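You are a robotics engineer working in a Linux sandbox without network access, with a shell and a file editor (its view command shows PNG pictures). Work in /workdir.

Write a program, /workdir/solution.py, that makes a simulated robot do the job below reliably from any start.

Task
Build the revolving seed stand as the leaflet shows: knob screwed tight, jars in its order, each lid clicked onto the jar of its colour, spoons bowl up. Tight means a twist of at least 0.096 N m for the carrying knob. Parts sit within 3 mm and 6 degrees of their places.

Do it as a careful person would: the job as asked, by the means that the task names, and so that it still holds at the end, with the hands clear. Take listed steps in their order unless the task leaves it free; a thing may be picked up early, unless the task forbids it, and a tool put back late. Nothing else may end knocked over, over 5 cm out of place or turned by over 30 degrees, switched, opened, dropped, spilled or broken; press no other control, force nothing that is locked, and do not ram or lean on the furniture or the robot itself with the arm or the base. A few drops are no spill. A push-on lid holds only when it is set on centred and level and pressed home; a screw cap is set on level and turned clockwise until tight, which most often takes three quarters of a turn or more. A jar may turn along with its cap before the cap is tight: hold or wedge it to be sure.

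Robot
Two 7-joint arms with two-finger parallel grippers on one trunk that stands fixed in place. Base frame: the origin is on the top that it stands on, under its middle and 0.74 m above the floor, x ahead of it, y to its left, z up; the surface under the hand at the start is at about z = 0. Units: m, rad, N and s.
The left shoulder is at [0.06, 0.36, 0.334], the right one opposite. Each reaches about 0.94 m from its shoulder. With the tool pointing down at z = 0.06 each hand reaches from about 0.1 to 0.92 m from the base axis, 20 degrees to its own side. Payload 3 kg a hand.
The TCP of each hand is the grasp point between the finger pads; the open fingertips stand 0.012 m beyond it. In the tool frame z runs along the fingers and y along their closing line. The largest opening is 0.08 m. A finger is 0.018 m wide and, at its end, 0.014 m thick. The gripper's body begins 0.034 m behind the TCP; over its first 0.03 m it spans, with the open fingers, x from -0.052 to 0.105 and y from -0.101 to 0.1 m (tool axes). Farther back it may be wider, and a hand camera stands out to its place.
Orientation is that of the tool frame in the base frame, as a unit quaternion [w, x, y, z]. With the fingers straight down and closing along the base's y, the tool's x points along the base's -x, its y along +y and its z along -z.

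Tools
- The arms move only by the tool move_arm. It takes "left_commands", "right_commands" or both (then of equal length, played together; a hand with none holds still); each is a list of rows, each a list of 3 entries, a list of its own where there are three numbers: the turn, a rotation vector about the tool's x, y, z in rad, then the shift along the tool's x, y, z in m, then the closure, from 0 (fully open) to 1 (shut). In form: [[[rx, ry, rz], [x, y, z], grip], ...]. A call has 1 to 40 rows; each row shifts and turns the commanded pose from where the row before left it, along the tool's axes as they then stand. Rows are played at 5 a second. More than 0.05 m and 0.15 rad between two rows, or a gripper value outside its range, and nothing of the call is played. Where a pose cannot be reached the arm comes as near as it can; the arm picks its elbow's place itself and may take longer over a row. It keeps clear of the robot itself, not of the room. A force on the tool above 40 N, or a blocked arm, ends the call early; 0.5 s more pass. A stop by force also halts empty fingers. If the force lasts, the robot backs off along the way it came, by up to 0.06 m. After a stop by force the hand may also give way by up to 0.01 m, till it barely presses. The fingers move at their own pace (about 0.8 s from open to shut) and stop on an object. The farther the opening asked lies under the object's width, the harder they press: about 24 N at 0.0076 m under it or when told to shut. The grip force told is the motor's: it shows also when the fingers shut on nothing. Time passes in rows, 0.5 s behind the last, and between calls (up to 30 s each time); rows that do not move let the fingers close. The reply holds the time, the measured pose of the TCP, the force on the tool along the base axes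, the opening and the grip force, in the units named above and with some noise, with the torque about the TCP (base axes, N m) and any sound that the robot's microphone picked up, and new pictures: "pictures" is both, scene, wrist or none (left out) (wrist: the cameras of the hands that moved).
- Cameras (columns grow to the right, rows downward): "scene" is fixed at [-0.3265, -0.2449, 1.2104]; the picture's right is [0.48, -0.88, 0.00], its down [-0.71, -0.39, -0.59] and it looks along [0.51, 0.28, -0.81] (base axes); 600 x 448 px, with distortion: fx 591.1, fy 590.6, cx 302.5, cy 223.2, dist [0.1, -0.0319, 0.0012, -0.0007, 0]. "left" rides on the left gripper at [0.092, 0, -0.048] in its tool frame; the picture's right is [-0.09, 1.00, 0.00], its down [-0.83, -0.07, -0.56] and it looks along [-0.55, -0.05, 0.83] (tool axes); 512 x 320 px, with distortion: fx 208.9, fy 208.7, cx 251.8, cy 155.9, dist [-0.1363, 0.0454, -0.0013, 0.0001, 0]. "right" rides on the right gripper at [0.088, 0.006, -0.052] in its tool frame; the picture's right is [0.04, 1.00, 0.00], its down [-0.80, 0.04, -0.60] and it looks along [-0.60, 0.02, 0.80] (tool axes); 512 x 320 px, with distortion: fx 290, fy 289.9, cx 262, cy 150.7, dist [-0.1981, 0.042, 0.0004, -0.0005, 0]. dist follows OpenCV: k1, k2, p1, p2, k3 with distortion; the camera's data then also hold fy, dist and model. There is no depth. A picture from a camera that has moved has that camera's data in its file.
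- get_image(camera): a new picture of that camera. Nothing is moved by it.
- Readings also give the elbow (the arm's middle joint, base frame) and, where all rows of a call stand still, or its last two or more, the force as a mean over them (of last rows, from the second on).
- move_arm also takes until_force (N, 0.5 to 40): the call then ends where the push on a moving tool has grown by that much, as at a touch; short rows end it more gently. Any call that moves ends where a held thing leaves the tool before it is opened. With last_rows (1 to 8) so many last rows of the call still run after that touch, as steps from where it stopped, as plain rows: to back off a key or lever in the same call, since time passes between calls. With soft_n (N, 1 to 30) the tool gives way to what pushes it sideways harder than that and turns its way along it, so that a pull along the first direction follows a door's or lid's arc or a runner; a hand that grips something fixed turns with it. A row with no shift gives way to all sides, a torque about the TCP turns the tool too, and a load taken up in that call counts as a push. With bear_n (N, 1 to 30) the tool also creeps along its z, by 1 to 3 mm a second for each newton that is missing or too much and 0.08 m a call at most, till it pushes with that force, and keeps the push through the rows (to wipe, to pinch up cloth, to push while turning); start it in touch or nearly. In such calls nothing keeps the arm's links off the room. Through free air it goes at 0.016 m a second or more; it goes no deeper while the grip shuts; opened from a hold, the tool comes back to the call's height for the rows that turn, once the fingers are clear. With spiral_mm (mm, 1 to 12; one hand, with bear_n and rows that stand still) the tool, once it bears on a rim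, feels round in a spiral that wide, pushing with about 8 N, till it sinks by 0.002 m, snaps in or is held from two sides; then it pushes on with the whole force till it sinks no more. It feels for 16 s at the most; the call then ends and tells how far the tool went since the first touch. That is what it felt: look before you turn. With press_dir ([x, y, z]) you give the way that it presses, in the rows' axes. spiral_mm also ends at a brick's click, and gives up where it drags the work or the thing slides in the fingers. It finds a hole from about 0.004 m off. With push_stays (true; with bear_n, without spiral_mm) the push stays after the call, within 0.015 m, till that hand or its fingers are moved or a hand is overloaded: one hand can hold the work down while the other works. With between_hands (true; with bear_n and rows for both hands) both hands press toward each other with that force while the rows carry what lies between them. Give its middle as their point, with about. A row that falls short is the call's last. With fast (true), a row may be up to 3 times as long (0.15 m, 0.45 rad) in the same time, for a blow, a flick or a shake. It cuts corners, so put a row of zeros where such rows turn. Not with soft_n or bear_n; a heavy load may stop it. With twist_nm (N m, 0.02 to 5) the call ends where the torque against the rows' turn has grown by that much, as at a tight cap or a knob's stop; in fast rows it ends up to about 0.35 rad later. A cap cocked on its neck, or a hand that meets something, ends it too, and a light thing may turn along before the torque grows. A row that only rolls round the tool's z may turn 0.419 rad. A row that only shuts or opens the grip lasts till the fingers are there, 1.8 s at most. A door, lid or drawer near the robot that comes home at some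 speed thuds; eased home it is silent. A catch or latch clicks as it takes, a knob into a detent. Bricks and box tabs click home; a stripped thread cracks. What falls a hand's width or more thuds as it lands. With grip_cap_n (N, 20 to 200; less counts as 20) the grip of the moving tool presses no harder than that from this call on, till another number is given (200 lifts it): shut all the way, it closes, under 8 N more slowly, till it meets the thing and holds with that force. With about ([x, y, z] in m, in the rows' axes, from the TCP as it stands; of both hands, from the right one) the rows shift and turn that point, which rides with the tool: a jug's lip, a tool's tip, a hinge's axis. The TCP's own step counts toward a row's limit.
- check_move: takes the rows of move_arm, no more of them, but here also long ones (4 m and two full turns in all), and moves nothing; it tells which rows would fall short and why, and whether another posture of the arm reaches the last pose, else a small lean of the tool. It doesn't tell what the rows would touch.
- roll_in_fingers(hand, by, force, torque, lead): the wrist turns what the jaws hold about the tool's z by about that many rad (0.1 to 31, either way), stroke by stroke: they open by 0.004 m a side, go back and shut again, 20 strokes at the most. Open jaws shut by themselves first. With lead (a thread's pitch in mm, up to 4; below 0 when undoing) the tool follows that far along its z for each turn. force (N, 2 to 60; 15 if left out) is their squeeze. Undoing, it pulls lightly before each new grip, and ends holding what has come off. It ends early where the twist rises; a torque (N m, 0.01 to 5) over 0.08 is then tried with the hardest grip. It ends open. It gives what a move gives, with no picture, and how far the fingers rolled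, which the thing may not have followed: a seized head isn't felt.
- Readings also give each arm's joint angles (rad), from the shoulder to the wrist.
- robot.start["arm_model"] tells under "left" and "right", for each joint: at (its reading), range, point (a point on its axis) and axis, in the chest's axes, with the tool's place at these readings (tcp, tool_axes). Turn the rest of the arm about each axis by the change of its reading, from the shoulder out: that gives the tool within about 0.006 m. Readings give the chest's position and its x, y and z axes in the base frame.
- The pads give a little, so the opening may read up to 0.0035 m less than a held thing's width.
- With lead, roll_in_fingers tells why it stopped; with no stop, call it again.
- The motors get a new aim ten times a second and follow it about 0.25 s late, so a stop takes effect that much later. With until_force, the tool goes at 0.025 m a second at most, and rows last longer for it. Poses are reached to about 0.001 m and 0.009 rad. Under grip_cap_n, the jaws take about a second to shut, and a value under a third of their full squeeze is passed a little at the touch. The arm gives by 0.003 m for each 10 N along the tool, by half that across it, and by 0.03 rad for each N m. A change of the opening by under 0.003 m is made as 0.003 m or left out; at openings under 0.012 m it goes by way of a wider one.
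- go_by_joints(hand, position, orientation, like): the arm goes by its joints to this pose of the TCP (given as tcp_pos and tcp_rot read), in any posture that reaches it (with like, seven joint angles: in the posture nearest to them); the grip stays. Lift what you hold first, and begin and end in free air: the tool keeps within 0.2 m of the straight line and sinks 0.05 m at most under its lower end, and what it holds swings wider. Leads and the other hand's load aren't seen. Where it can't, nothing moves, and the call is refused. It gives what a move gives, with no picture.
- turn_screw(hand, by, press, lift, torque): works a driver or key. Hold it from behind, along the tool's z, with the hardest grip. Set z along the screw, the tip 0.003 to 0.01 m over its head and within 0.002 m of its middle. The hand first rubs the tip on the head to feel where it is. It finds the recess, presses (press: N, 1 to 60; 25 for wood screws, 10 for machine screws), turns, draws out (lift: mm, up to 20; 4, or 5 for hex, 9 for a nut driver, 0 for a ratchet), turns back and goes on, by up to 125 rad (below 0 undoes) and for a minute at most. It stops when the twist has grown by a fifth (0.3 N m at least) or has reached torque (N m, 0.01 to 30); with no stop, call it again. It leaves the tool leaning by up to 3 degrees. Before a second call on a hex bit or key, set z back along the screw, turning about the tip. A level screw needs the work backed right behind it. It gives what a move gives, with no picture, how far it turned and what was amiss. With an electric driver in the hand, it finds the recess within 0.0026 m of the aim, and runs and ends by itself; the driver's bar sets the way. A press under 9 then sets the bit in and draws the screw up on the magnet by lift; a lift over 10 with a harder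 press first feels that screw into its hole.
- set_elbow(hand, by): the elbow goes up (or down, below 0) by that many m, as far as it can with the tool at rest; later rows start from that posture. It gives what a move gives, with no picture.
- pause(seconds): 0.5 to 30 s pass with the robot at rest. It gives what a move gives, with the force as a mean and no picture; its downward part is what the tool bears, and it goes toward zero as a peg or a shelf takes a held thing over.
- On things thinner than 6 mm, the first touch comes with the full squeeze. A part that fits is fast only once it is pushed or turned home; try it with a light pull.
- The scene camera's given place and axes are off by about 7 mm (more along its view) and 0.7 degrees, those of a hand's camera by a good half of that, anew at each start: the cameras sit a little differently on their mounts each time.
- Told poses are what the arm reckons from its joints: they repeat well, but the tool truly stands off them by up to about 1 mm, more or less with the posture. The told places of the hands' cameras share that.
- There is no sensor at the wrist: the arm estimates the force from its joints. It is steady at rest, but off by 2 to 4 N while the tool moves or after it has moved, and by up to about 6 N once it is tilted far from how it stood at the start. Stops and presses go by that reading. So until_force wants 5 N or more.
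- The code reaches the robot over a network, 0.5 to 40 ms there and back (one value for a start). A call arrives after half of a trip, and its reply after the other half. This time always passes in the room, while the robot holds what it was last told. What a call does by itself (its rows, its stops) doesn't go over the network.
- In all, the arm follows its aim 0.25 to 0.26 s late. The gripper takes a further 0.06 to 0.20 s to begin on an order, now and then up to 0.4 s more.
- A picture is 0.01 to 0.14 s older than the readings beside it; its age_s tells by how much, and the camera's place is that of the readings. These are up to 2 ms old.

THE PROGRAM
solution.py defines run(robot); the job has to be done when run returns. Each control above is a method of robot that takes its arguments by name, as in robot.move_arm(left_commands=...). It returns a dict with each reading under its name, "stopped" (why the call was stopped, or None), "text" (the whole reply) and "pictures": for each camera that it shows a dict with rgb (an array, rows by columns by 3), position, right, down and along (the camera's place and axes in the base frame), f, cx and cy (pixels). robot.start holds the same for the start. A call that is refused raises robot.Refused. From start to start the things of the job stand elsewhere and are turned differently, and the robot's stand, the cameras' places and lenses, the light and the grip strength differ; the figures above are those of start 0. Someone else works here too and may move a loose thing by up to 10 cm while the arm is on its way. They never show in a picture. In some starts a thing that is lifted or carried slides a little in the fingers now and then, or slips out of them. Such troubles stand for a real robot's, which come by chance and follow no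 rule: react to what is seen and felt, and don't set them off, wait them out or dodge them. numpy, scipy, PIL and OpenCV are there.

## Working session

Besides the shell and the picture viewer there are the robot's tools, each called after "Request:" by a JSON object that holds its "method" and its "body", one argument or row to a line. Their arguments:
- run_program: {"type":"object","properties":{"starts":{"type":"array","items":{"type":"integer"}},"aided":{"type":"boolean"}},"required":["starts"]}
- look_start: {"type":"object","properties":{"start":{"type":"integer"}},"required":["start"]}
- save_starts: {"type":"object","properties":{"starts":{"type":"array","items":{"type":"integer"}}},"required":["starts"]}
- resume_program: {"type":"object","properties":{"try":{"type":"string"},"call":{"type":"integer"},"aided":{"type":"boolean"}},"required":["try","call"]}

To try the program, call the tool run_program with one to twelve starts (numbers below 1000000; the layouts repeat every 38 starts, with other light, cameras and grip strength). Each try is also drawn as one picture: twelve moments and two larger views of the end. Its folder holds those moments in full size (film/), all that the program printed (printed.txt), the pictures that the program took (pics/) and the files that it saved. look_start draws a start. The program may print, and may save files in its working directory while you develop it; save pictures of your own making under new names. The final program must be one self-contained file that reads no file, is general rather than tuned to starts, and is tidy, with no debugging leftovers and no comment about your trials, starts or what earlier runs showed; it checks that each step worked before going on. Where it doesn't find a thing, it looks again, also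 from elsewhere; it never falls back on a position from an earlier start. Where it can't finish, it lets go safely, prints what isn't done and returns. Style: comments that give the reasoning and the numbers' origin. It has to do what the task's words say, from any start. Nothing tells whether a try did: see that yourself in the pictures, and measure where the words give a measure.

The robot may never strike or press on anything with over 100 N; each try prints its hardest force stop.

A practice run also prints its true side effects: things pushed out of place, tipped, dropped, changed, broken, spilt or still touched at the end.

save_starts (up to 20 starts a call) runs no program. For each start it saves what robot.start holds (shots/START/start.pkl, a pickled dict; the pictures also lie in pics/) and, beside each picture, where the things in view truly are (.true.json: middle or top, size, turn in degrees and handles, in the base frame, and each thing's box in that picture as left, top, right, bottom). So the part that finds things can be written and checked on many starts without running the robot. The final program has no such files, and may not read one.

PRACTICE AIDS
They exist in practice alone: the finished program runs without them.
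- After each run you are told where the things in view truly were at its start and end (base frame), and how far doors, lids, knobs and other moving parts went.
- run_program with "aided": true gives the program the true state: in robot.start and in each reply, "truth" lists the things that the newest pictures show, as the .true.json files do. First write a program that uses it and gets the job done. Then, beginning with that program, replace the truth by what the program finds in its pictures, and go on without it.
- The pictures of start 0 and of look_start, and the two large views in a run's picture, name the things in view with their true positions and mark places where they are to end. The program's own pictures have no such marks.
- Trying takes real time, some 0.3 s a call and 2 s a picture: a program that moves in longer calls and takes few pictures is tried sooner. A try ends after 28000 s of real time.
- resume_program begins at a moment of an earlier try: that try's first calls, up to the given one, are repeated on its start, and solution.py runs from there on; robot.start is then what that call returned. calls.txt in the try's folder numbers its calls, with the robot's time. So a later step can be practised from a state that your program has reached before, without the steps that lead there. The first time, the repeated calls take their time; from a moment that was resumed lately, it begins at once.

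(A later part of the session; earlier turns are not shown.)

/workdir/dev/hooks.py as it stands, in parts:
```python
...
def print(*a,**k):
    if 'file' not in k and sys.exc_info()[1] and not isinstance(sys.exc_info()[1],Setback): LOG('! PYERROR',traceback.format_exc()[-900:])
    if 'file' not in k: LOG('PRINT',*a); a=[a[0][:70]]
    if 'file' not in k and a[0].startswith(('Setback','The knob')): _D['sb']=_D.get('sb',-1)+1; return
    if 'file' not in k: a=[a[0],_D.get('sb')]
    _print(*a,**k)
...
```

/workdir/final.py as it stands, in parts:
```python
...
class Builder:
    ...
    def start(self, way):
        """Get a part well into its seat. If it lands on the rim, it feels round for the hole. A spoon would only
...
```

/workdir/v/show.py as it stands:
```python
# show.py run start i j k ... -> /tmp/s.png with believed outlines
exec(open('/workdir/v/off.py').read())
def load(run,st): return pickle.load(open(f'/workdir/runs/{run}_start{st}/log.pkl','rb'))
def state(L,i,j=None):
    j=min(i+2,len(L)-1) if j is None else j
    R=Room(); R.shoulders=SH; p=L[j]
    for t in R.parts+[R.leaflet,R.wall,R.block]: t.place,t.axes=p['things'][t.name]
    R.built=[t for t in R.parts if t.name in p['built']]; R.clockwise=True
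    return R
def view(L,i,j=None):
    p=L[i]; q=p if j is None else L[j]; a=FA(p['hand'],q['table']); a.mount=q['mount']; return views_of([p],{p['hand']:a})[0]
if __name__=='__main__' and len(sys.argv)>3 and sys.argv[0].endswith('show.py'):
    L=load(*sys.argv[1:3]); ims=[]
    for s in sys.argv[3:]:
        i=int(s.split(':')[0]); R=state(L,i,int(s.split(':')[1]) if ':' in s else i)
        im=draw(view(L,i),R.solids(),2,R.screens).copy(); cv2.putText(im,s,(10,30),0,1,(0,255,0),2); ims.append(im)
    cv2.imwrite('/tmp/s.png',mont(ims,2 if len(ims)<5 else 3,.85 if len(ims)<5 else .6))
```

```bash
cd /workdir && cat dev/p4_plan.py
```

```text
# ---------------------------------------------------------------------------------------------
# Choosing grips and places
# ---------------------------------------------------------------------------------------------

ANY_YAW = np.arange(24) * np.pi / 12
SWING = 0.28  # a tight ring is worked down by turning it this far to either side
STROKE = 2.1  # the knob is turned so far with each grip
WIDE, NARROW = 18, 9  # how far the fingers open beyond a part's width: on the table, and on the stand
SHIFTS = np.multiply.outer([35, 60, 90], AROUND[::3]).reshape(-1, 3)  # by which a thing may be moved aside


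@dataclass
class Way:
    """How a part is taken, and where it is let go."""
    cost: float
    part: Thing
    arm: Arm
    pick: np.ndarray
    width: float
    upright: float  # the hand's lean at which the part is upright
    spare: float = NARROW
    drop: np.ndarray = None
    to_seat: bool = False
    blind: bool = False  # the stand can't be seen with the part in hand
    twisted: bool = False  # the arm has to leave its usual posture to take it

    def carried(self, pose):
        """The part as it will be with the hand at a pose."""
        rotation = tool_axes(pose) @ tool_axes(self.pick).T
        return replace(self.part).move(pose[:3] - self.pick[:3], rotation, self.pick[:3])

    def as_it_is(self):
        """The height and lean at which to let go so that the part comes to lie as it does now."""
        z, lean = self.pick[2] - self.part.surface[:, 2].min(), self.pick[4]
        return max(z, lowest_tcp(lean)), lean

    def righting(self):
        """The height and lean at which to let go so that the part comes to stand; None if there is none.

        Near the table the hand can't lean far, so a low part is let go aslant, well within the
        angle at which it would tip over. One that is upside down gets onto its edge first.
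        """
        shape, options = self.part.shape, []
        for lean in np.arange(-1.2, 1.2, 0.02):
            then = self.carried(np.array([0, 0, 0, 0, lean]))
            depth = -min(then.surface[:, 2].min(), then.place[2])
            fall = max(lowest_tcp(lean) - depth, 0)
            slant, limit = ((then.tilt, 0.6 * np.arctan(2 * shape.profile[0, 1] / shape.height))
                            if self.part.lying else (abs(then.tilt - np.pi / 2), 0.1))
            if fall < 12 and slant < limit:
                options.append((fall + 40 * slant, depth + fall, lean))
        return min(options)[1:] if options else None


def cheapest(ways):
    return sorted((way for way in ways if np.isfinite(way.cost)), key=lambda way: way.cost)


def best_pose(arm, poses, costs, ask):
    """The cheapest pose and its cost; with ask, the cheapest that the robot's own check allows too.

    A closer look shifts a pose by a few mm, so one at the very edge of the arm's reach costs extra.
    """
    best = np.inf, poses[0]
    for cost, pose in ((costs[index], poses[index]) for index in np.argsort(costs)[:6]):
        if cost < best[0] and (not ask or arm.reaches(pose, margin=10)):
            return cost, pose
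        if cost + 10 < best[0] and arm.reaches(pose):
            cost += 10 if arm.reaches(pose, margin=3) else 30
            best = (cost, pose) if cost < best[0] else best
    return best


@contextmanager
def supposed(thing, **changes):
    """Plan as if a thing were otherwise."""
    real = vars(thing).copy()
    vars(thing).update(changes)
    try:
        yield
    finally:
        vars(thing).update(real)


def grip_height(part, lean):
    """The TCP over the underside of a part that isn't on its side."""
    return max(part.handling.grip, part.handling.floor + lowest_tcp(lean))


def kinds_of_grip(part):
    """(place of the TCP, yaws, lean, width between the pads, lean at which the part would be upright)."""
    handling, spoon = part.handling, part.shape is SPOON
    floor = part.surface[:, 2].min() * (part.propped and not spoon)
    if not part.lying:
        for lean in Handling.leans + (0.82, 0.91, 0.98) * (handling.pinch > 0):
            if part.upright:
                yield part.along(grip_height(part, lean)), ANY_YAW, lean, handling.width, lean
            else:
                yield at_height(part.place, floor + grip_height(part, lean)), ANY_YAW, lean, handling.width, np.inf
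        return
    # With the pads across it, leaning the hand the other way stands it up.
    for lean, side in itertools.product((0.91, 0.79, 0.6, 0.36, 0, -0.45), (0, 1)):
        yaw, upright = part.yaw + side * np.pi, lean + (2 * side - 1) * part.tilt
        grips = []
        if -0.5 < upright < 0.75:
            grips += [(grip_height(part, upright), yaw, handling.width, upright)]
        elif handling.pinch:
            grips += [(handling.pinch, yaw, handling.width, upright)]
        # These serve only to shift it: a spoon by whatever end sticks out, anything else end to end.
        if spoon:
            grips += [(along, yaw, width, np.inf) for along, width in ((12, 6), (38, 6), (88, 17))]
        elif abs(part.tilt - np.pi / 2) < SLANT:
            grips += [(part.shape.height / 2, yaw + np.pi / 2, part.shape.height, np.inf)]
        lowest = floor + lowest_tcp(lean) - 1.5 * spoon  # a spoon on the table needs the tips right down on it
        for along, yaw, width, upright in grips:
            yield np.maximum(part.along(along), [-np.inf, -np.inf, lowest]), [yaw], lean, width, upright


class Planner:
    def __init__(self, room, arms):
        self.room, self.arms = room, arms

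    def lookout(self, place, arms):
        """An arm and a pose from which to look down, at a place or else higher up."""
        for higher in (0, 70, 140):
            options = []
            for arm, lean in itertools.product(arms, (0, 0.5)):
                poses = arm.poses(raised(place, higher), ANY_YAW, lean)
                cost, pose = best_pose(arm, poses, arm.rate(poses, 80), ask=True)
                options.append((cost + 3 * lean + 2 * (not arm.calibrated), arm, pose))
            cost, arm, pose = min(options, key=lambda option: option[0])
            if np.isfinite(cost):
                return arm, pose
        raise NoWay("no hand can get a close look")

    def grips(self, part, skip=()):
        """The best way to take a part for each arm and kind of grip.

        Where there is none, the fingers open less, the yaws between are tried, and a propped part is taken higher.
        """
        found = []
        for spare, between, higher in ((WIDE, 0, 1.5), (NARROW, 0, 3), (NARROW, 1 / 3, 4), (NARROW, -1 / 3, 5)):
            for arm, (place, yaws, lean, width, upright) in itertools.product(self.arms, kinds_of_grip(part)):
                poses = arm.poses(raised(place, higher * part.propped), np.add(yaws, between * ANY_YAW[1]), lean)
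                if lean > STEEP and not part.lying:  # the pads' lowest corners are then 5 mm beyond the TCP
                    poses[:, :3] += 5 * heading(poses[:, 3])
                costs = arm.rate(poses, width + spare, [part, *skip]) + 0.5 * (not arm.calibrated)
                if part.shape is SPOON and part.upright:  # its bowl goes between the fingers best flat to them
                    costs += 8 * np.cos(poses[:, 3] - part.yaw) ** 2
                cost, pose = best_pose(arm, poses, costs + 3 * np.isinf(upright), ask=not skip)
                if np.isfinite(cost):
                    found.append(Way(cost, part, arm, pose, width, upright, spare))
                    yield found[-1]
            if found:
                break

    def seating(self, arm, part, lean, origin=None, skip=()):
        """The cost and the best pose that holds a part in its seat; origin is the part's in the tool frame."""
        room, ask, yaws, swing = self.room, not skip, ANY_YAW, (0,)
        if part in room.column:
            skip = [*room.column, *skip]
            swing = np.linspace(0, -STROKE, 7) if part is room.knob else (-SWING, 0, SWING)
        else:
            skip = [part, room.plate, *room.jars, *skip]
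            if lean in part.handling.leans:  # the fingers have room only if they close across the spoke
                yaws = room.spoke(part) + np.add.outer([0, np.pi], [0, -0.15, 0.15]).ravel()
        poses = arm.poses(room.seat(part), yaws, lean)
        poses[:, :3] += grip_height(part, lean) * UP if origin is None else -tool_axes(poses) @ origin
        return best_pose(arm, poses, arm.rate(poses, part.handling.width + NARROW, skip, swing), ask)

    def to_seat(self, part):
        """The ways to take a part straight to its seat, the best first. An upright hand is preferred."""
        found = []
        for way in self.grips(part) if part.shape is SPOON or part.upright and not part.propped else ():
            if way.upright in part.handling.leans or part.shape is SPOON and abs(way.upright) < 1.25:
                origin = (part.place - way.pick[:3]) @ tool_axes(way.pick)
                cost, drop = self.seating(way.arm, part, way.upright, origin)
                found.append(replace(way, cost=way.cost + cost + 5 * abs(way.upright), drop=drop, to_seat=True))
        return cheapest(found)

    @staticmethod
    def to_spot(grips, spot, stand_up):
        found = []
        for way in grips:
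            if release := way.righting() if stand_up else way.as_it_is():
                z, lean = release
                drops = way.arm.poses(at_height(spot, z), ANY_YAW, lean)
                extra = 10 * way.carried(drops[0]).tilt if stand_up else 2 * abs(lean)
                found += [replace(way, cost=way.cost + cost + extra, drop=drop)
                          for drop, cost in zip(drops, way.arm.rate(drops, way.width + WIDE, [way.part]))]
        return cheapest(found)

    def free_spots(self, part):
        """Bare places on the table between the arms: roomy ones first, and of those the nearer."""
        room, radius = self.room, max((part.handling.pinch + 10) * part.lying, part.shape.radius)
        gap = room.gap(TABLE + 3 * UP, [part]) - radius
        reach = np.array([np.linalg.norm((TABLE - shoulder)[..., :2], axis=2) for shoulder in room.shoulders])
        way = np.linalg.norm(TABLE - part.place, axis=2)
        usable = (gap > 12) & (TABLE[..., 0] > 180) & (abs(TABLE[..., 1]) < 400) & (reach.min(0) > 320) & (way > 25)
        if part is not room.foot:
            gap = np.minimum(gap, np.linalg.norm(TABLE - room.foot.place, axis=2) - 125 - radius)
        chart = usable * (gap > 0) * (300 + gap.clip(0, 80) - 0.08 * way - 0.3 * (reach.max(0) - 600).clip(0)
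                                      - 0.6 * (300 - TABLE[..., 0]).clip(0))
        return list(peaks(chart, 14, 40))

    def site_is_good(self):
        """Whether the whole stand can be built where the foot is, however the plate ends up turned."""
        room, loose = self.room, self.room.parts[1:]

        def served(part):
            return any(np.isfinite(self.seating(arm, part, part.handling.leans[0], skip=loose)[0])
                       for arm in self.arms)

        good = room.gap(room.foot.place + 30 * UP, room.parts) > 85 and all(map(served, room.column[1:]))
        for yaw in ANY_YAW[::2]:
            with supposed(room.plate, place=room.foot.place, axes=turn(yaw * UP)):
                good = good and served(room.spoons[0])
        in_block = [spoon for spoon in room.spoons if spoon.upright and spoon not in room.built]
        return good and not any(map(self.is_in_the_way, in_block))

    def can_go_on(self, part, next_up):
        if part is self.room.foot:
            return self.site_is_good()
        if not part.upright and part.shape is not SPOON:
            return any(self.to_spot(self.grips(part), part.middle, stand_up=True))
        return any(self.to_seat(part) if next_up else self.grips(part))

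    def relays(self, part, next_up=False):
        """The ways to put a part on a free spot from which it can go on: upright, or else better turned."""
        grips = [] if part.shape is SPOON and part.upright else list(self.grips(part))
        stand_ups = (False,) if part.upright or part.shape is SPOON else (True, False)
        for stand_up, spot in itertools.product(stand_ups, self.free_spots(part) if grips else ()):
            for way in self.to_spot(grips, spot, stand_up)[:8 if part.lying and not stand_up else 2]:
                then = way.carried(way.drop).come_to_rest()
                with supposed(part, place=then.place, axes=then.axes):
                    good = self.can_go_on(part, next_up)
                if good and way.arm.reaches(way.drop):
                    yield way

    def twisted_grips(self, part):
        """The grips for which the hand has room, and which the arm reaches in some other posture than its usual one."""
        found = []
        for arm, (place, yaws, lean, width, upright) in itertools.product(self.arms, kinds_of_grip(part)):
            for pose in arm.poses(raised(place, 1.5 * part.propped), yaws, lean):
                gap = arm.gaps(np.linspace(pose, at_height(pose, 200), 6), width + NARROW, [part]).min()
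                cost = 12 / min(gap, 30) + abs(lean) if gap > 2.5 else np.inf
                found.append(Way(cost, part, arm, pose, width, upright, twisted=True))
        return (way for way in cheapest(found)[:60] if way.arm.reaches_somehow(way.pick))

    def to_any_spot(self, grip):
        """The way on from such a grip to a free spot, with as little turning of the wrist as may be; or None."""
        arm = grip.arm
        ways = [way for spot in self.free_spots(grip.part) for way in self.to_spot([grip], spot, False)]
        ways.sort(key=lambda way: abs(arm.polar(way.drop) - arm.polar(way.pick))[3])
        return next((way for way in ways[:12] if arm.reaches(way.drop)), None)

    def along_shifts(self, points, skip):
        """For each of the SHIFTS: whether points get there without brushing anything, and the room they gain."""
        gaps = self.room.gap(np.multiply.outer(np.linspace(0, 1, 10), SHIFTS)[:, :, None] + points, skip)
        brushing = (gaps < 4).sum(-1)  # some may do so at first, but never more of them later on
        return (np.diff(brushing, axis=0) <= 0).all(0), (gaps[-1].clip(0, 90) - gaps[0].clip(0, 90)).mean(-1)

    def drags(self, part):
        """The ways to draw a small part into the open, pressed under the shut fingertips."""
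        shape, spots = part.shape, []
        free, gains = self.along_shifts(part.surface, [part])
        if shape is SPOON:
            spots = [part.along(z) + 3 * UP for z in (8, 50, 90) if part.along(z)[2] < 12]
        elif part.lying and not part.propped:  # across its axis it would roll out from under them
            spots = [part.along(part.handling.pinch) + shape.radius * UP]
            free &= abs(unit(SHIFTS) @ part.axes[:, 2]) > 0.97
        elif shape.height < 16 and not part.propped:
            spots = at_height(part.place, shape.height) + 0.6 * shape.radius * AROUND[::8]
        off_centre = part.middle - TABLE.mean((0, 1))
        gains += 0.3 * (np.linalg.norm(off_centre) - np.linalg.norm(off_centre + SHIFTS, axis=1))
        found = []
        for arm, lean, spot in itertools.product(self.arms, Handling.leans + (0.91, 1.05), spots):
            poses = arm.poses(spot, ANY_YAW, lean)
            poses[:, :3] -= tool_axes(poses) @ [-9 * np.sign(lean), 0, 12]  # the tips' lowest edge
            found += [Way(cost, part, arm, pose, 0, np.inf) for pose, cost in zip(poses, arm.rate(poses, 0, [part]))]
        for way in cheapest(found)[:30]:
            ends = way.pick + np.c_[SHIFTS, 0 * SHIFTS[:, :2]]
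            costs = sum(way.arm.rate(way.pick + share * (ends - way.pick), 0, [part]) for share in (0.3, 0.65, 1))
            costs = np.where(free & (gains > 2), costs - gains, np.inf)
            if np.isfinite(costs.min()) and way.arm.route(hover(way.pick), [way.pick, ends[costs.argmin()]]):
                yield replace(way, drop=ends[costs.argmin()])

    def stand_aside(self, part):
        """The ways to carry the stand, by its knob or else its spindle, away from a part that has fallen against it."""
        room, site = self.room, self.room.foot.place
        if not room.built or part.propped or apart(part.middle, site) > 190:
            return
        handle, z = room.foot, max([66] + [ring.along(ring.shape.height)[2] + 13.5 for ring in room.built[1:]])
        if room.knob in room.built:
            handle, z = room.knob, room.knob.place[2] + room.knob.handling.grip
        free, _ = self.along_shifts(site + np.r_[62 * AROUND + 3 * UP, 75 * AROUND + 26 * UP], room.built)
        gains = np.linalg.norm((part.middle - site - SHIFTS)[:, :2], axis=1) - apart(part.middle, site)
        for shift in SHIFTS[[index for index in np.argsort(-gains) if free[index] and gains[index] > 20]]:
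            with supposed(room.foot, place=site + shift):
                good = self.site_is_good()
            for arm in self.arms if good else ():
                poses = arm.poses(at_height(site, z), ANY_YAW, 0)
                costs = sum(arm.rate(poses + np.r_[share * shift, 0, 0], 48, room.built) for share in (0, 0.5, 1))
                cost, pose = best_pose(arm, poses, costs, ask=True)
                if np.isfinite(cost) and arm.reaches(drop := pose + np.r_[shift, 0, 0]):
                    yield Way(cost, handle, arm, pose, handle.handling.width, 0, drop=drop)

    def is_in_the_way(self, part):
        """Whether the finished stand would stand on a part, or leave no room to take it."""
        room = self.room
        distance = np.inf if part.place is None else apart(part.middle, room.foot.place)
        with supposed(room.foot, shape=FINISHED):
            return distance < 105 or distance < 260 and not any(self.grips(part, room.parts[1:]))

    def in_seat(self, part):
        """The ways to take hold of a part again that has stopped short of home."""
        found = []
        for arm, lean in itertools.product(self.arms, part.handling.leans):
            cost, drop = self.seating(arm, part, lean)
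            pick = np.r_[part.along(grip_height(part, lean)), drop[3:]]
            found.append(Way(cost + 5 * abs(lean), part, arm, pick, part.handling.width, lean, NARROW, drop, True))
        return cheapest(found)

    def ways(self, part, next_up=True):
        """Straight to its seat if that can be done; else by a free spot; else room is made for the hand."""
        def own_ways():
            return itertools.chain(self.to_seat(part) if next_up else (), self.relays(part, next_up))

        yield from own_ways()
        neighbours = self.room.solids([part, *self.room.spoons, *self.room.built])
        for other in sorted(neighbours, key=lambda other: apart(other.place, part.place))[:4]:
            with supposed(other, place=None):
                helps = any(own_ways())
            if helps:
                yield from self.relays(other)
        if not (part.shape is SPOON and part.upright):
            yield from self.twisted_grips(part)
        yield from self.drags(part)
        yield from self.stand_aside(part)
```

```bash
cd /workdir && cat dev/p2_room.py; cat v/t_mc.py; cat dev/hooks.py | head -80
```

```text
class Room:
    """What stands where."""

    def __init__(self):
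        self.shoulders = []
        self.foot, self.bearing, self.dish, self.sleeve, self.plate, self.knob = self.column = [
            Thing("foot", FOOT), Thing("bearing", BEARING), Thing("dish", DISH),
            Thing("sleeve", SLEEVE), Thing("plate", PLATE), Thing("knob", KNOB, axes=turn([0, np.pi / 2, 0]))]
        self.jars = [Thing(name + " jar", JARS[name]) for name in COLOURS]
        self.lids = [Thing(name + " lid", LIDS[name]) for name in COLOURS]
        self.spoons = [Thing(f"spoon {number}", SPOON) for number in (1, 2, 3)]
        self.parts = self.column + self.jars + self.lids + self.spoons  # in the leaflet's order
        self.leaflet, self.wall = Thing("leaflet", LEAFLET), Thing("wall", WALL)
        self.block = Thing("spoon block", BLOCK)
        self.spread = np.zeros(len(AROUND))  # how far out parts have lain, in each direction
        self.built = []
        self.clockwise = None  # whether green, pink and yellow follow each other so, from above

    @property
    def next_part(self):
        return next((part for part in self.parts if part not in self.built), None)

    def solids(self, skip=()):
        return [part for part in self.parts if part.place is not None and part not in skip]

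    @property
    def screens(self):
        """All that may hide an outline."""
        return self.solids() + [self.block] * (self.block.place is not None)

    def gap(self, points, skip=(), wary=True, allowance=0):
        """The distance from each point to the nearest thing, the table apart.

        Wary: more than a hand's reach beyond where the parts lie, other people's things may stand.
        The allowance is added for the robot's own parts, which it also keeps clear of by itself.
        """
        x, y, z = np.moveaxis(points, -1, 0)

        def outside(*excesses):
            return np.sqrt(sum(np.maximum(excess, 0) ** 2 for excess in excesses))

        # The camera mast's foot, bracket and post, and the arms' bases.
        gaps = [outside(np.hypot(x, y) - 50, z - 70), outside(abs(x + 20) - 90, abs(y) - 25, abs(z - 95) - 25),
                outside(np.hypot(x + 0.23 * (z - 100), y) - 18)]
        gaps += [outside(np.hypot(x - x.clip(shoulder[0] - back, shoulder[0]), y - shoulder[1]) - radius, z - top)
                 for shoulder in self.shoulders for radius, top, back in ((86, 60, 75), (76, 150, 75), (76, 400, 0))]
        gaps = [np.min(gaps, axis=0) + allowance]
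        if wary:
            gaps.append(outside(125 - (points @ AROUND.T - self.spread).max(-1), z - 125))
        if self.wall.place is not None:
            gaps.append(outside(-self.wall.local(points)[..., 0]))
        if self.leaflet.place is not None:
            ahead, left, _ = np.moveaxis(self.leaflet.local(points), -1, 0)
            gaps.append(outside(0.5 * (z - 44) - 0.866 * ahead - 5, abs(left - 125) - 218, z - 270))
        if self.block.place is not None:
            along, across, _ = np.moveaxis(abs(self.block.local(points)), -1, 0)
            gaps += [outside(along - 77, across - 27, z - 7), outside(along - 72, across - 15, z - 32)]
        for thing in self.solids(skip):
            ahead, left, up = np.moveaxis(thing.local(points), -1, 0)
            under = 0 if thing.upright else -up  # the hand comes from above, so never under a thing
            out = np.hypot(ahead, left)
            gaps += [outside(inner - out, out - outer, up - top, under) for inner, outer, top in thing.shape.bulk]
        return np.min(gaps, axis=0)

    # -- the stand ----------------------------------------------------------------------------

    def spoke(self, part):
        """The direction from the spindle to the place of a jar, lid or spoon."""
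        slot = (self.parts.index(part) - len(self.column)) % 3
        return self.plate.yaw + (-1 if self.clockwise else 1) * THIRDS[slot] + np.pi * (part in self.spoons)

    def seat(self, part):
        """Where a part's origin is to end."""
        if part in self.column:
            place = self.foot.along(SPINDLE_TOP)
        elif part in self.lids:
            place = self.jars[self.lids.index(part)].along(58)
        else:
            ring = HOLE_RING if part in self.jars else SOCKET_RING
            place = self.plate.place + ring * heading(self.spoke(part))
        return at_height(place, part.handling.home)

    def is_started(self, part):
        """Whether it is on the spindle, in its hole or on its jar, if perhaps not all the way."""
        return (part is self.next_part and part.place is not None and apart(part.place, self.seat(part)) < 6
                and 10 < part.place[2] < part.handling.entry - 1.5)

    def is_home(self, part):
        """The task allows 3 mm; pictures from above tell a height to about 1 mm. This low, the seat centres it."""
        return part.place[2] < part.handling.home + 3.5 and part.tilt < np.radians(7)

    def see_on_seat(self, part, views):
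        """Seek a part at home, and anywhere up to its seat's mouth; True if it is there.

        A spoon's stem fits at any height, so the higher place has to fit clearly better to count.
        """
        handling, found = part.handling, []
        others = [thing for thing in self.screens if thing is not part]
        for top, doubt in ((2, 0), (handling.entry - handling.home + 2, 0.2 if part.shape is SPOON else 0.03)):
            trial = replace(part, place=self.seat(part), axes=turn(part.yaw * UP))
            search([trial], views, level_grid((0, 0), 4.5, 1.5)[:, :, None] + np.outer(np.arange(-2, top, 1.5), UP),
                   either_way(part.shape.period / 2, 0.07), others)
            fit([[trial]], views, ON_ITS_WAY, others)
            found.append((search([trial], views, others=others) - doubt, trial))
        agreement, trial = max(found, key=lambda sighting: sighting[0])
        # Round steel parts are much alike, and so are a hole's rim and a jar's band, but for their colour.
        if (agreement < SEEN + 0.1 * (part in self.column) or trial.place[2] < handling.home - 4
                or part in self.jars + self.lids and colour_match(trial, views) < 0.1):
            return False
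        part.become(trial)
        return True

    def see_stand(self, views, reach=12):
        """Bring the stand up to date as a whole, then its plate and jars, which have play."""
        stand = [part for part in self.parts if part in self.built or self.is_started(part)]
        for part in stand[1:len(self.column)]:
            part.place = at_height(self.seat(part), part.place[2])
        search(stand, views, level_grid((0, 0), reach, 2), others=self.screens)
        if self.plate in stand:
            search(stand, views, turns=either_way(THIRDS[1] / 2, 0.035), others=self.screens)
            # After a third of a turn the outline is the same; the jars' colours tell which third it is.
            third = max(map(turn, np.outer(THIRDS, UP)), key=lambda rotation: sum(
                colour_match(replace(part).move(0, rotation, self.foot.place), views)
                for part in stand if part in self.jars + self.lids) + 0.05 * np.trace(rotation))
            for part in stand:
                part.move(0, third, self.foot.place)
        fit([stand], views, ON_STAND, self.screens)
        if self.plate in stand:
            fit([[self.plate]], views, IN_SEAT, self.screens, reaches=(2, 1.5))
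        jars = [[jar] + [lid] * (lid in self.built) for jar, lid in zip(self.jars, self.lids) if jar in self.built]
        if jars:
            fit(jars, views, IN_SEAT, self.screens, reaches=(3, 2, 1.5))
        for spoon in set(self.spoons) & set(self.built):
            spoon.place, spoon.axes = self.seat(spoon), turn(spoon.yaw * UP)
        return search(stand, views, others=self.screens)

    # -- finding ------------------------------------------------------------------------------

    def find_stand(self, views):
        """The stand, where it was or else within reach of a push; and whether the next part is on it."""
        part, before = self.next_part, [replace(thing) for thing in self.built]
        if part is not None and (part.held_at is None or not self.see_on_seat(part, views)):
            part.place = None
        if self.see_stand(views) < SEEN + 0.1 and self.see_stand(views, reach=110) < SEEN:
            for thing, was in zip(self.built, before):
                thing.become(was)
            if self.built != [self.foot]:
                raise Setback("the stand wasn't found")
            self.built.clear()

    def find_leaflet(self, views):
        """The leaflet, by its three lids side by side; their order; and the wall behind it."""
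        chart = np.prod([blurred(colour_map(views, colour, 44), 16) for colour in PRINTED], axis=0)
        tries = [replace(self.leaflet, place=place) for place in peaks(chart, 3, 50)]
        scores = [search([leaflet], views, level_grid((0, 0), 24, 4), either_way(0.9, 0.02)) for leaflet in tries]
        if max(scores, default=0) < SEEN:
            raise Setback("the leaflet wasn't found")
        self.leaflet = leaflet = tries[np.argmax(scores)]
        fit([[leaflet]], views, ON_TABLE)
        # The lids are drawn 21.5 mm from the middle; each colour's direction is its weighted mean.
        ring = leaflet.place + (21.5 * AROUND[:, :2] @ SHEET + 44 * UP) @ leaflet.axes.T
        green, pink, yellow = (
            unit(sum(sample(view.likeness(colour, 0.5), view.project(ring))[:, 0] for view in views) @ AROUND)
            for colour in PRINTED)
        self.clockwise = np.cross(pink - green, yellow - green)[2] < 0
        # The leaflet's prop ends 170 mm behind it. Without a clear edge, the wall is taken to be there.
        self.wall.become(replace(leaflet, place=leaflet.place + leaflet.axes @ [170, 125, 0]))
        wall, away = replace(self.wall), leaflet.axes[:, 0]
        if search([wall], views, np.outer(np.arange(-20, 200, 3), away), either_way(0.35, 0.007)) > 0.2:
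            self.wall = wall

    def on_the_table(self, thing, views, zone, tilt, lift, along):
        """Poses in which a thing may rest in this way: by colour, then by outline at the likeliest places."""
        shape, lying = thing.shape, 0 < tilt < np.pi
        z, radius = lift + along * np.cos(tilt), shape.patch[1]
        chart = colour_map(views, shape.colour, z, shape.leeway)
        if lying or shape in (KNOB, SPOON):
            chart = blobs(chart, radius)
        else:
            chart = blurred(chart, radius / 2) * ring_map(views, z, radius)
        level = z if shape is SPOON else 0  # at which nothing else can be where it is
        skip = [thing, *self.built[1:]] if level < 20 else [thing]  # the stand's dish overhangs its foot
        chart *= zone & (self.gap(TABLE + level * UP, skip, wary=False) > 0.4 * radius)
        turns = either_way(np.pi / 2 if lying else shape.period / 2, min(8 / max(radius, along * lying), 0.3))
        for place, yaw in itertools.product(peaks(chart, 4, radius + 10, 0.02), (0, np.pi)[:1 + lying]):
            if near := [view for view in views if view.shows(place + z * UP)]:
                axes = turn(yaw * UP) @ turn([0, tilt, 0])
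                trial = replace(thing, place=at_height(place - along * axes[:, 2], lift), axes=axes)
                search([trial], near, level_grid((0, 0), 12, 2), turns, pivot=place)
                fit([[trial]], near, freedom_of(trial), reaches=(3, 2))
                if self.gap(at_height(trial.along(along), level), skip, wary=False) > 0:
                    yield trial

    def on_other_things(self, thing, views, zone):
        """Poses in which a thing may lie propped, within 150 mm of where it fell."""
        shape, heights = thing.shape, np.arange(5, 130, 10)
        if shape is SPOON:  # brass is much like the yellow of a lid and of its seeds
            brassy = {*self.spoons, self.jars[2], self.lids[2]} & set(self.solids([thing]))
            views = [view.without(brassy) for view in views]
        zone = zone & (np.linalg.norm((TABLE - thing.held_at)[..., :2], axis=2) < 150)
        charts = np.zeros((len(heights), *zone.shape))
        for chart, z in zip(charts, heights):
            gap = self.gap(TABLE[zone] + z * UP, [thing], wary=False)
            colour = blobs(colour_map(views, shape.colour, z, shape.leeway), shape.patch[1])
            chart[zone] = colour[zone] * (gap > 0) * (gap < max(shape.patch) + 10)
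        centres = [at_height(place, heights[charts[:, (TABLE == place).all(2)].argmax()])
                   for place in peaks(charts.max(0), 3, shape.patch[1] + 10, 0.02)]
        for centre in centres + [at_height(thing.held_at, 40)] * (shape.colour is STEEL):  # steel has little colour
            near = [view for view in views if view.shows(centre)]
            for trial in slanted_fits(thing, near, centre) if len(near) > 1 else ():
                if thing in self.lids and not faces_right(trial, near):
                    trial.move(0, turn(np.pi * trial.axes[:, 1]), trial.middle)
                touches = self.gap(trial.surface, [thing], wary=False).min() < 3 + 0.35 * shape.radius
                if trial.propped and touches and trial.surface[:, 2].min() > -5:
                    yield trial

    def sightings(self, thing, views, trials):
        """Those trial poses that the pictures bear out, with scores. A propped one has more freedom, so counts less."""
        for trial in trials:
            agreement = search([trial], views, others=[other for other in self.screens if other is not thing])
            match = colour_match(trial, views) if thing not in self.lids or faces_right(trial, views) else 0
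            if agreement > SEEN and match > 0.1:
                yield agreement * np.sqrt(match) * (0.85 if trial.propped else 1), trial

    def find(self, thing, views, zone=True):
        """Seek a loose thing in a zone of the table; on its other faces too, if it has tumbled or doesn't show."""
        found = []
        for rest in thing.rests:
            found += self.sightings(thing, views, self.on_the_table(thing, views, zone, *rest))
            if found and not thing.tumbled:
                break
            thing.tumbled = True
        if thing.tumbled and thing.held_at is not None:
            found += self.sightings(thing, views, self.on_other_things(thing, views, zone))
        thing.place = None
        if found:
            thing.become(max(found, key=lambda sighting: sighting[0])[1])

    def find_all(self, views, arms=()):
        """Find every loose part. The plain ones come first: they rule out places for the others,
        and with arms they serve to set those arms' cameras right for the fine ones."""
        def find_each(things):
            for thing in things:
                if thing.place is None:
                    self.find(thing, views)

        for part in self.parts:
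            if part in self.solids(self.built) and not self.is_started(part):
                part.place, part.tumbled = None, part.tumbled or part.propped
        find_each([*self.lids, *self.jars, self.foot])
        if arms:
            fit([[thing] for thing in self.solids(self.built[1:]) + [self.leaflet]], views, ON_TABLE, self.screens,
                arms, reaches=(8, 6, 4, 3, 2))
        find_each([self.plate, self.dish, *self.spoons])
        standing = [spoon.place for spoon in self.solids(self.built) if spoon in self.spoons and spoon.upright]
        if len(standing) == 3:
            a, b = max(itertools.combinations(standing, 2), key=lambda pair: apart(*pair))
            self.block.place = at_height((a + b) / 2, 0)
            self.block.axes = turn(np.arctan2(*(b - a)[1::-1]) * UP)
        find_each([self.knob, self.sleeve, self.bearing])
        self.spread = np.max([self.spread] + [AROUND @ part.middle for part in self.solids()], axis=0)
# Monte Carlo: can a lying spoon be recovered?
exec(open('/workdir/v/show.py').read().split("if __name__")[0]); exec(compile(open('/workdir/dev/p4_plan.py').read(),'/workdir/dev/p4_plan.py','exec'))
class RB:
    def check_move(s,**k): return {'text':'ok'}
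def planner(run,st,pick):
    L=load(run,st); i=[k for k,p in enumerate(L) if pick(p)][-1]; R=state(L,i,i); R.shoulders=[]; rb=RB(); rb.start=pickle.load(open(f'/workdir/shots/{int(st)%38}/start.pkl','rb'))
    arms=[Arm(rb,h,R) for h in('left','right')]
    for a in arms:
        a.calibrated=True; g=a.from_polar(280,.8*a.outward,380,0,0); a.aim=a.tcp=g[:3]; a.aim_axes=a.axes=tool_axes(g); a.joints=a.kin.solve(g)[0][0]
    R.spread=np.max([AROUND@p[0] for n,p in L[20]['things'].items() if p[0] is not None and n not in('leaflet','wall')],0).clip(0)
    return R,Planner(R,arms)
def solve(R,P,t,steps=7):
    o=[]
    for _ in range(steps):
        w=next(P.ways(t),None)
        if w is None: return o+['FAIL']
        o.append(('S' if w.to_seat else 'M' if w.part in R.built else 'r' if w.width else 'd')+f'{w.pick[4]:.1f}'+('' if w.part is t else w.part.name))
        if w.to_seat: return o
        if w.part in R.built:
            for b in R.built: b.move(w.drop[:3]-w.pick[:3],np.eye(3),0)
        else: w.part.become(w.carried(w.drop).come_to_rest())
    return o+['LONG']
if __name__=='__main__' and sys.argv[0].endswith('t_mc.py'):
  for a in sys.argv[2:]:
    run,st,k=(a+'_14').split('_')[:3]; k=int(k); rng=np.random.default_rng(int(st)); R,P=planner(run,st,lambda p:len(p['built'])==k); t=R.parts[k]; src=R.block.place if k>11 else R.foot.place; n=0; out=[]; t0=time.time(); was=[replace(b) for b in R.built]
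    while n<int(sys.argv[1]):
        for b,w in zip(R.built,was): b.become(w)
        c=src+rng.random()*(R.foot.place-src)+rng.normal(0,45 if k>11 else 100,3); t.axes=turn(rng.random()*6.28*UP)@turn([0,np.pi/2 if t not in R.lids else rng.choice([0,0,np.pi,np.pi/2]),0]); t.place=c-t.shape.height/2*t.axes[:,2]; t.come_to_rest()
        if R.gap(t.surface,[t]+R.built[1:]*(k>8),wary=False).min()<=0: continue
        n+=1; d=apart(t.middle,R.foot.place); b=R.block.local(t.middle)[:2].round(); lf=R.leaflet.local(t.middle)[0]; o=solve(R,P,t)
        out.append(''.join(x[0] for x in o) if o[-1][0]=='S' else f'[{n} {" ".join(o)} d{d:.0f} b{b} l{lf:.0f}]')
    print(a,f'{time.time()-t0:.0f}s',*out,flush=True)

# ======================= development hooks (not part of the final program) =======================
import sys,pickle,time,traceback,functools
np.set_printoptions(precision=2,suppress=True,linewidth=250)
_D=dict(n=0,pics=[],truth={},clock=0,depth=0,B=None)
def LOG(*a):
    with open('log.txt','a') as f: print(f"{_D['n']:4d} {_D['clock']:6.1f}"+' '*_D['depth'],*a,file=f)
_print=print
def print(*a,**k):
    if 'file' not in k and sys.exc_info()[1] and not isinstance(sys.exc_info()[1],Setback): LOG('! PYERROR',traceback.format_exc()[-900:])
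    if 'file' not in k: LOG('PRINT',*a); a=[a[0][:70]]
    if 'file' not in k and a[0].startswith(('Setback','The knob')): _D['sb']=_D.get('sb',-1)+1; return
    if 'file' not in k: a=[a[0],_D.get('sb')]
    _print(*a,**k)
_NAMES={'iron stand foot':'foot','thrust bearing':'bearing','turning dish':'dish','spacer sleeve':'sleeve','jar plate':'plate','carrying knob':'knob','seed spoon':'spoon','steel canister lid':'canister'}
def _tn(n): return _NAMES.get(n,n.replace('seed ','').replace('jar lid','lid'))
def _cmp(t):
    if t.place is None: return f'{t.name}:None'
    T=_D['truth'].get('spoon' if t.shape is SPOON else t.name); s=f'{t.name}{t.place.round(1)}t{np.degrees(t.tilt):.1f}'
    if not T: return s
    u=min(T,key=lambda u:apart(np.array(u['centre'])*1000,t.middle)); e=t.middle+_D['arm'].table*UP-np.array(u['centre'])*1000
    return s+f" err{e.round(1)}T{u['tilt']}"
class _Robot:
    def __init__(s,r): s.r=r; s.start=r.start; s.Refused=r.Refused
    def __getattr__(s,name):
        def call(**k):
            r=getattr(s.r,name)(**k); _D['n']+=1; _D['clock']=r.get('clock',_D['clock'])
            if name=='get_image':
                g={}
                for t in r.get('truth') or []: g.setdefault(_tn(t['name']),[]).append(t)
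                _D['truth'].update(g); _D['last']=r.get('truth')
            if name=='check_move' and 'short' in r['text']: LOG('check',r['text'][:260].replace('\n',' '))
            if name=='go_by_joints': LOG('! go_by_joints',k['hand'],_D['B'].arms[k['hand']=='right'].joints,r['text'][:100])
            if name=='move_arm':
                h='left' if 'left_commands' in k else 'right'; o={a:b for a,b in k.items() if 'commands' not in a and a!='press_dir'}
                x=' | '.join(l[:200] for l in r['text'].split('\n') if not l.startswith(('stops so far','clock','left_','right_','chest','left joints','right joints'))).replace("the force on the tool changed by as much as was asked; the commanded pose now lies on the row's line, as far along as the tool got",'touch')
                LOG('.',h[0],len(k[h+'_commands']),o or '',(np.array(r[h+'_tcp_pos'])*1000).round(1),'F',np.array(r[h+'_contact_force']).round(0),'M',r[h+'_ft_torque'][2],'w',round(r[h+'_gripper_width']*1000,1),r[h+'_gripper_force'],x)
            return r
        return call
def _wrap(cls,name,after=None,before=None):
    f=getattr(cls,name)
    @functools.wraps(f)
    def g(self,*a,**k):
        if before: LOG('>',name,before(self,*a,**k))
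        _D['depth']+=1
        try: r=f(self,*a,**k)
        except Setback as e:
            if not getattr(e,'told',0): e.told=1; LOG('!',name,e,'score',_D.get('score'),_D.get('who'))
            raise
        finally: _D['depth']-=1
        if after: LOG('<',name,after(self,r,*a,**k))
        return r
    setattr(cls,name,g)
_search=search
def search(g,*a,**k):
    r=_search(g,*a,**k); _D['score']=round(float(r),2)
    if len(g[-1].shape.profile): _D['who']=_cmp(g[-1])
    return r
_view=Arm.view
def _v(a):
    _D['arm']=a; v=_view(a); p=dict(v.picture); rm=a.room
    p.update(hand=a.side,tcp=a.tcp+a.table*UP,axes=a.axes,w=a.width,truth=_D.get('last'),n=_D['n'],mount=a.mount,table=a.table,load=a.load and a.load.name,built=[t.name for t in rm.built],flags={t.name:(t.tumbled,t.held_at) for t in rm.parts},cw=rm.clockwise,spread=rm.spread,things={t.name:(t.place,t.axes) for t in rm.parts+[rm.leaflet,rm.wall,rm.block]})
    _D['pics'].append(p); LOG('. pic',len(_D['pics'])-1); return v
Arm.view=_v
_wrap(Room,'find_leaflet',lambda s,r,v:(s.leaflet.place,round(np.degrees(s.leaflet.yaw)),s.clockwise,'wall',s.leaflet.local(s.wall.place),round(np.degrees(s.wall.yaw)),_D['score']))
_wrap(Room,'find_all',lambda s,r,*a:' '.join(c for c in (_cmp(t) for t in s.parts) if 'err' not in c or max(abs(float(x)) for x in c.split('err[')[1].split(']')[0].split()[:2])>4))
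_wrap(Room,'see_stand',lambda s,r,*a,**k:f'{r:.2f} '+_cmp(s.foot)+(f' plate yaw {np.degrees(s.plate.yaw):.1f} t{np.degrees(s.plate.tilt):.1f} {s.plate.place-s.foot.place}' if s.plate in s.built else ''))
_wrap(Builder,'calibrate',lambda s,r,a:(a.side,round(a.table,2),a.mount*[1,1,1,1e3,1e3,1e3]),lambda s,a:a.mount*[1,1,1,1e3,1e3,1e3])
_wrap(Builder,'see_part',lambda s,r,p,v:f"{_D['score']} "+_cmp(p))
_wrap(Builder,'see_load',lambda s,r,a:f"{_D['score']} {a.in_hand.place} {a.in_hand.axes[:,2]} "+_cmp(a.load),lambda s,a:f'{a.in_hand.place} {a.in_hand.axes[:,2]}')
_wrap(Builder,'take',None,lambda s,w:f'=== {w.part.name} {w.arm.side} {w.pick.round(1)} -> {w.drop.round(1)} seat={w.to_seat}')
_wrap(Room,'see_on_seat',lambda s,r,*a:f"{r} {_D['score']} {_D['who']}")
_wrap(Builder,'start',lambda s,r,w:f'miss {(w.part.place-s.room.seat(w.part)).round(1)}')
for _n in ('lower','click','screw'): _wrap(Builder,_n,lambda s,r,a,p:f'felt {p.place[2]-p.handling.home:.1f}')
_wrap(Builder,'drag',None,lambda s,w:f'=== DRAG {w.part.name} {w.arm.side} {w.pick.round(1)} -> {w.drop.round(1)}')
_wrap(Builder,'carry_stand',None,lambda s,w:f'=== STAND {w.part.name} {w.arm.side} {w.pick.round(1)} -> {w.drop.round(1)}')
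_wrap(Builder,'see_tumbled',lambda s,r,p:_cmp(p))
for _n in ('inspect','approach','set_down','advance','drive_home','survey'): _wrap(Builder,_n)
_sight=Room.sightings
def _s(s,t,v,tr):
```

```bash
cd /workdir && python3 -c "
import pickle,numpy as np
s=pickle.load(open('shots/0/start.pkl','rb'))
print(s['arm_model']['left']['range'])
"; ls runs | tail -14; export OMP_NUM_THREADS=1; timeout 500 python3 v/t_mc.py 12 045_9 045_11 045_14 2>&1 | cut -c1-400
```

```text
[[-2.86234, 2.86234], [-1.72788, 1.72788], [-2.86234, 2.86234], [0.10472, 3.03687], [-2.86234, 2.86234], [-0.57596, 3.12414], [-3.64774, 2.07694]]
043_start35
044_start32
044_start35
045_start10
045_start11
045_start14
045_start16
045_start17
045_start18
045_start32
045_start35
045_start8
045_start9
046_start9
045_9 111s MS [2 FAIL d73 b[149.  44.] l-151] S MS S S [7 FAIL d84 b[179.  10.] l-120] S [9 FAIL d76 b[137.  57.] l-163] [10 M-0.5 M0.4 M0.6 M0.6 M0.6 M0.6 M0.6 LONG d87 b[119.  91.] l-195] [11 M0.6 M0.6 M0.6 M0.6 M0.6 M0.6 M0.8 LONG d132 b[121. -11.] l-93] [12 M0.7 M0.7 M0.7 M0.7 M0.7 M0.7 M0.4 LONG d121 b[ 89. 123.] l-224]
045_11 340s drS rS MrS dMrS rS rS drS dS rS rS [11 d0.4 M0.0knob FAIL d123 b[157. -59.] l-80] drS
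```

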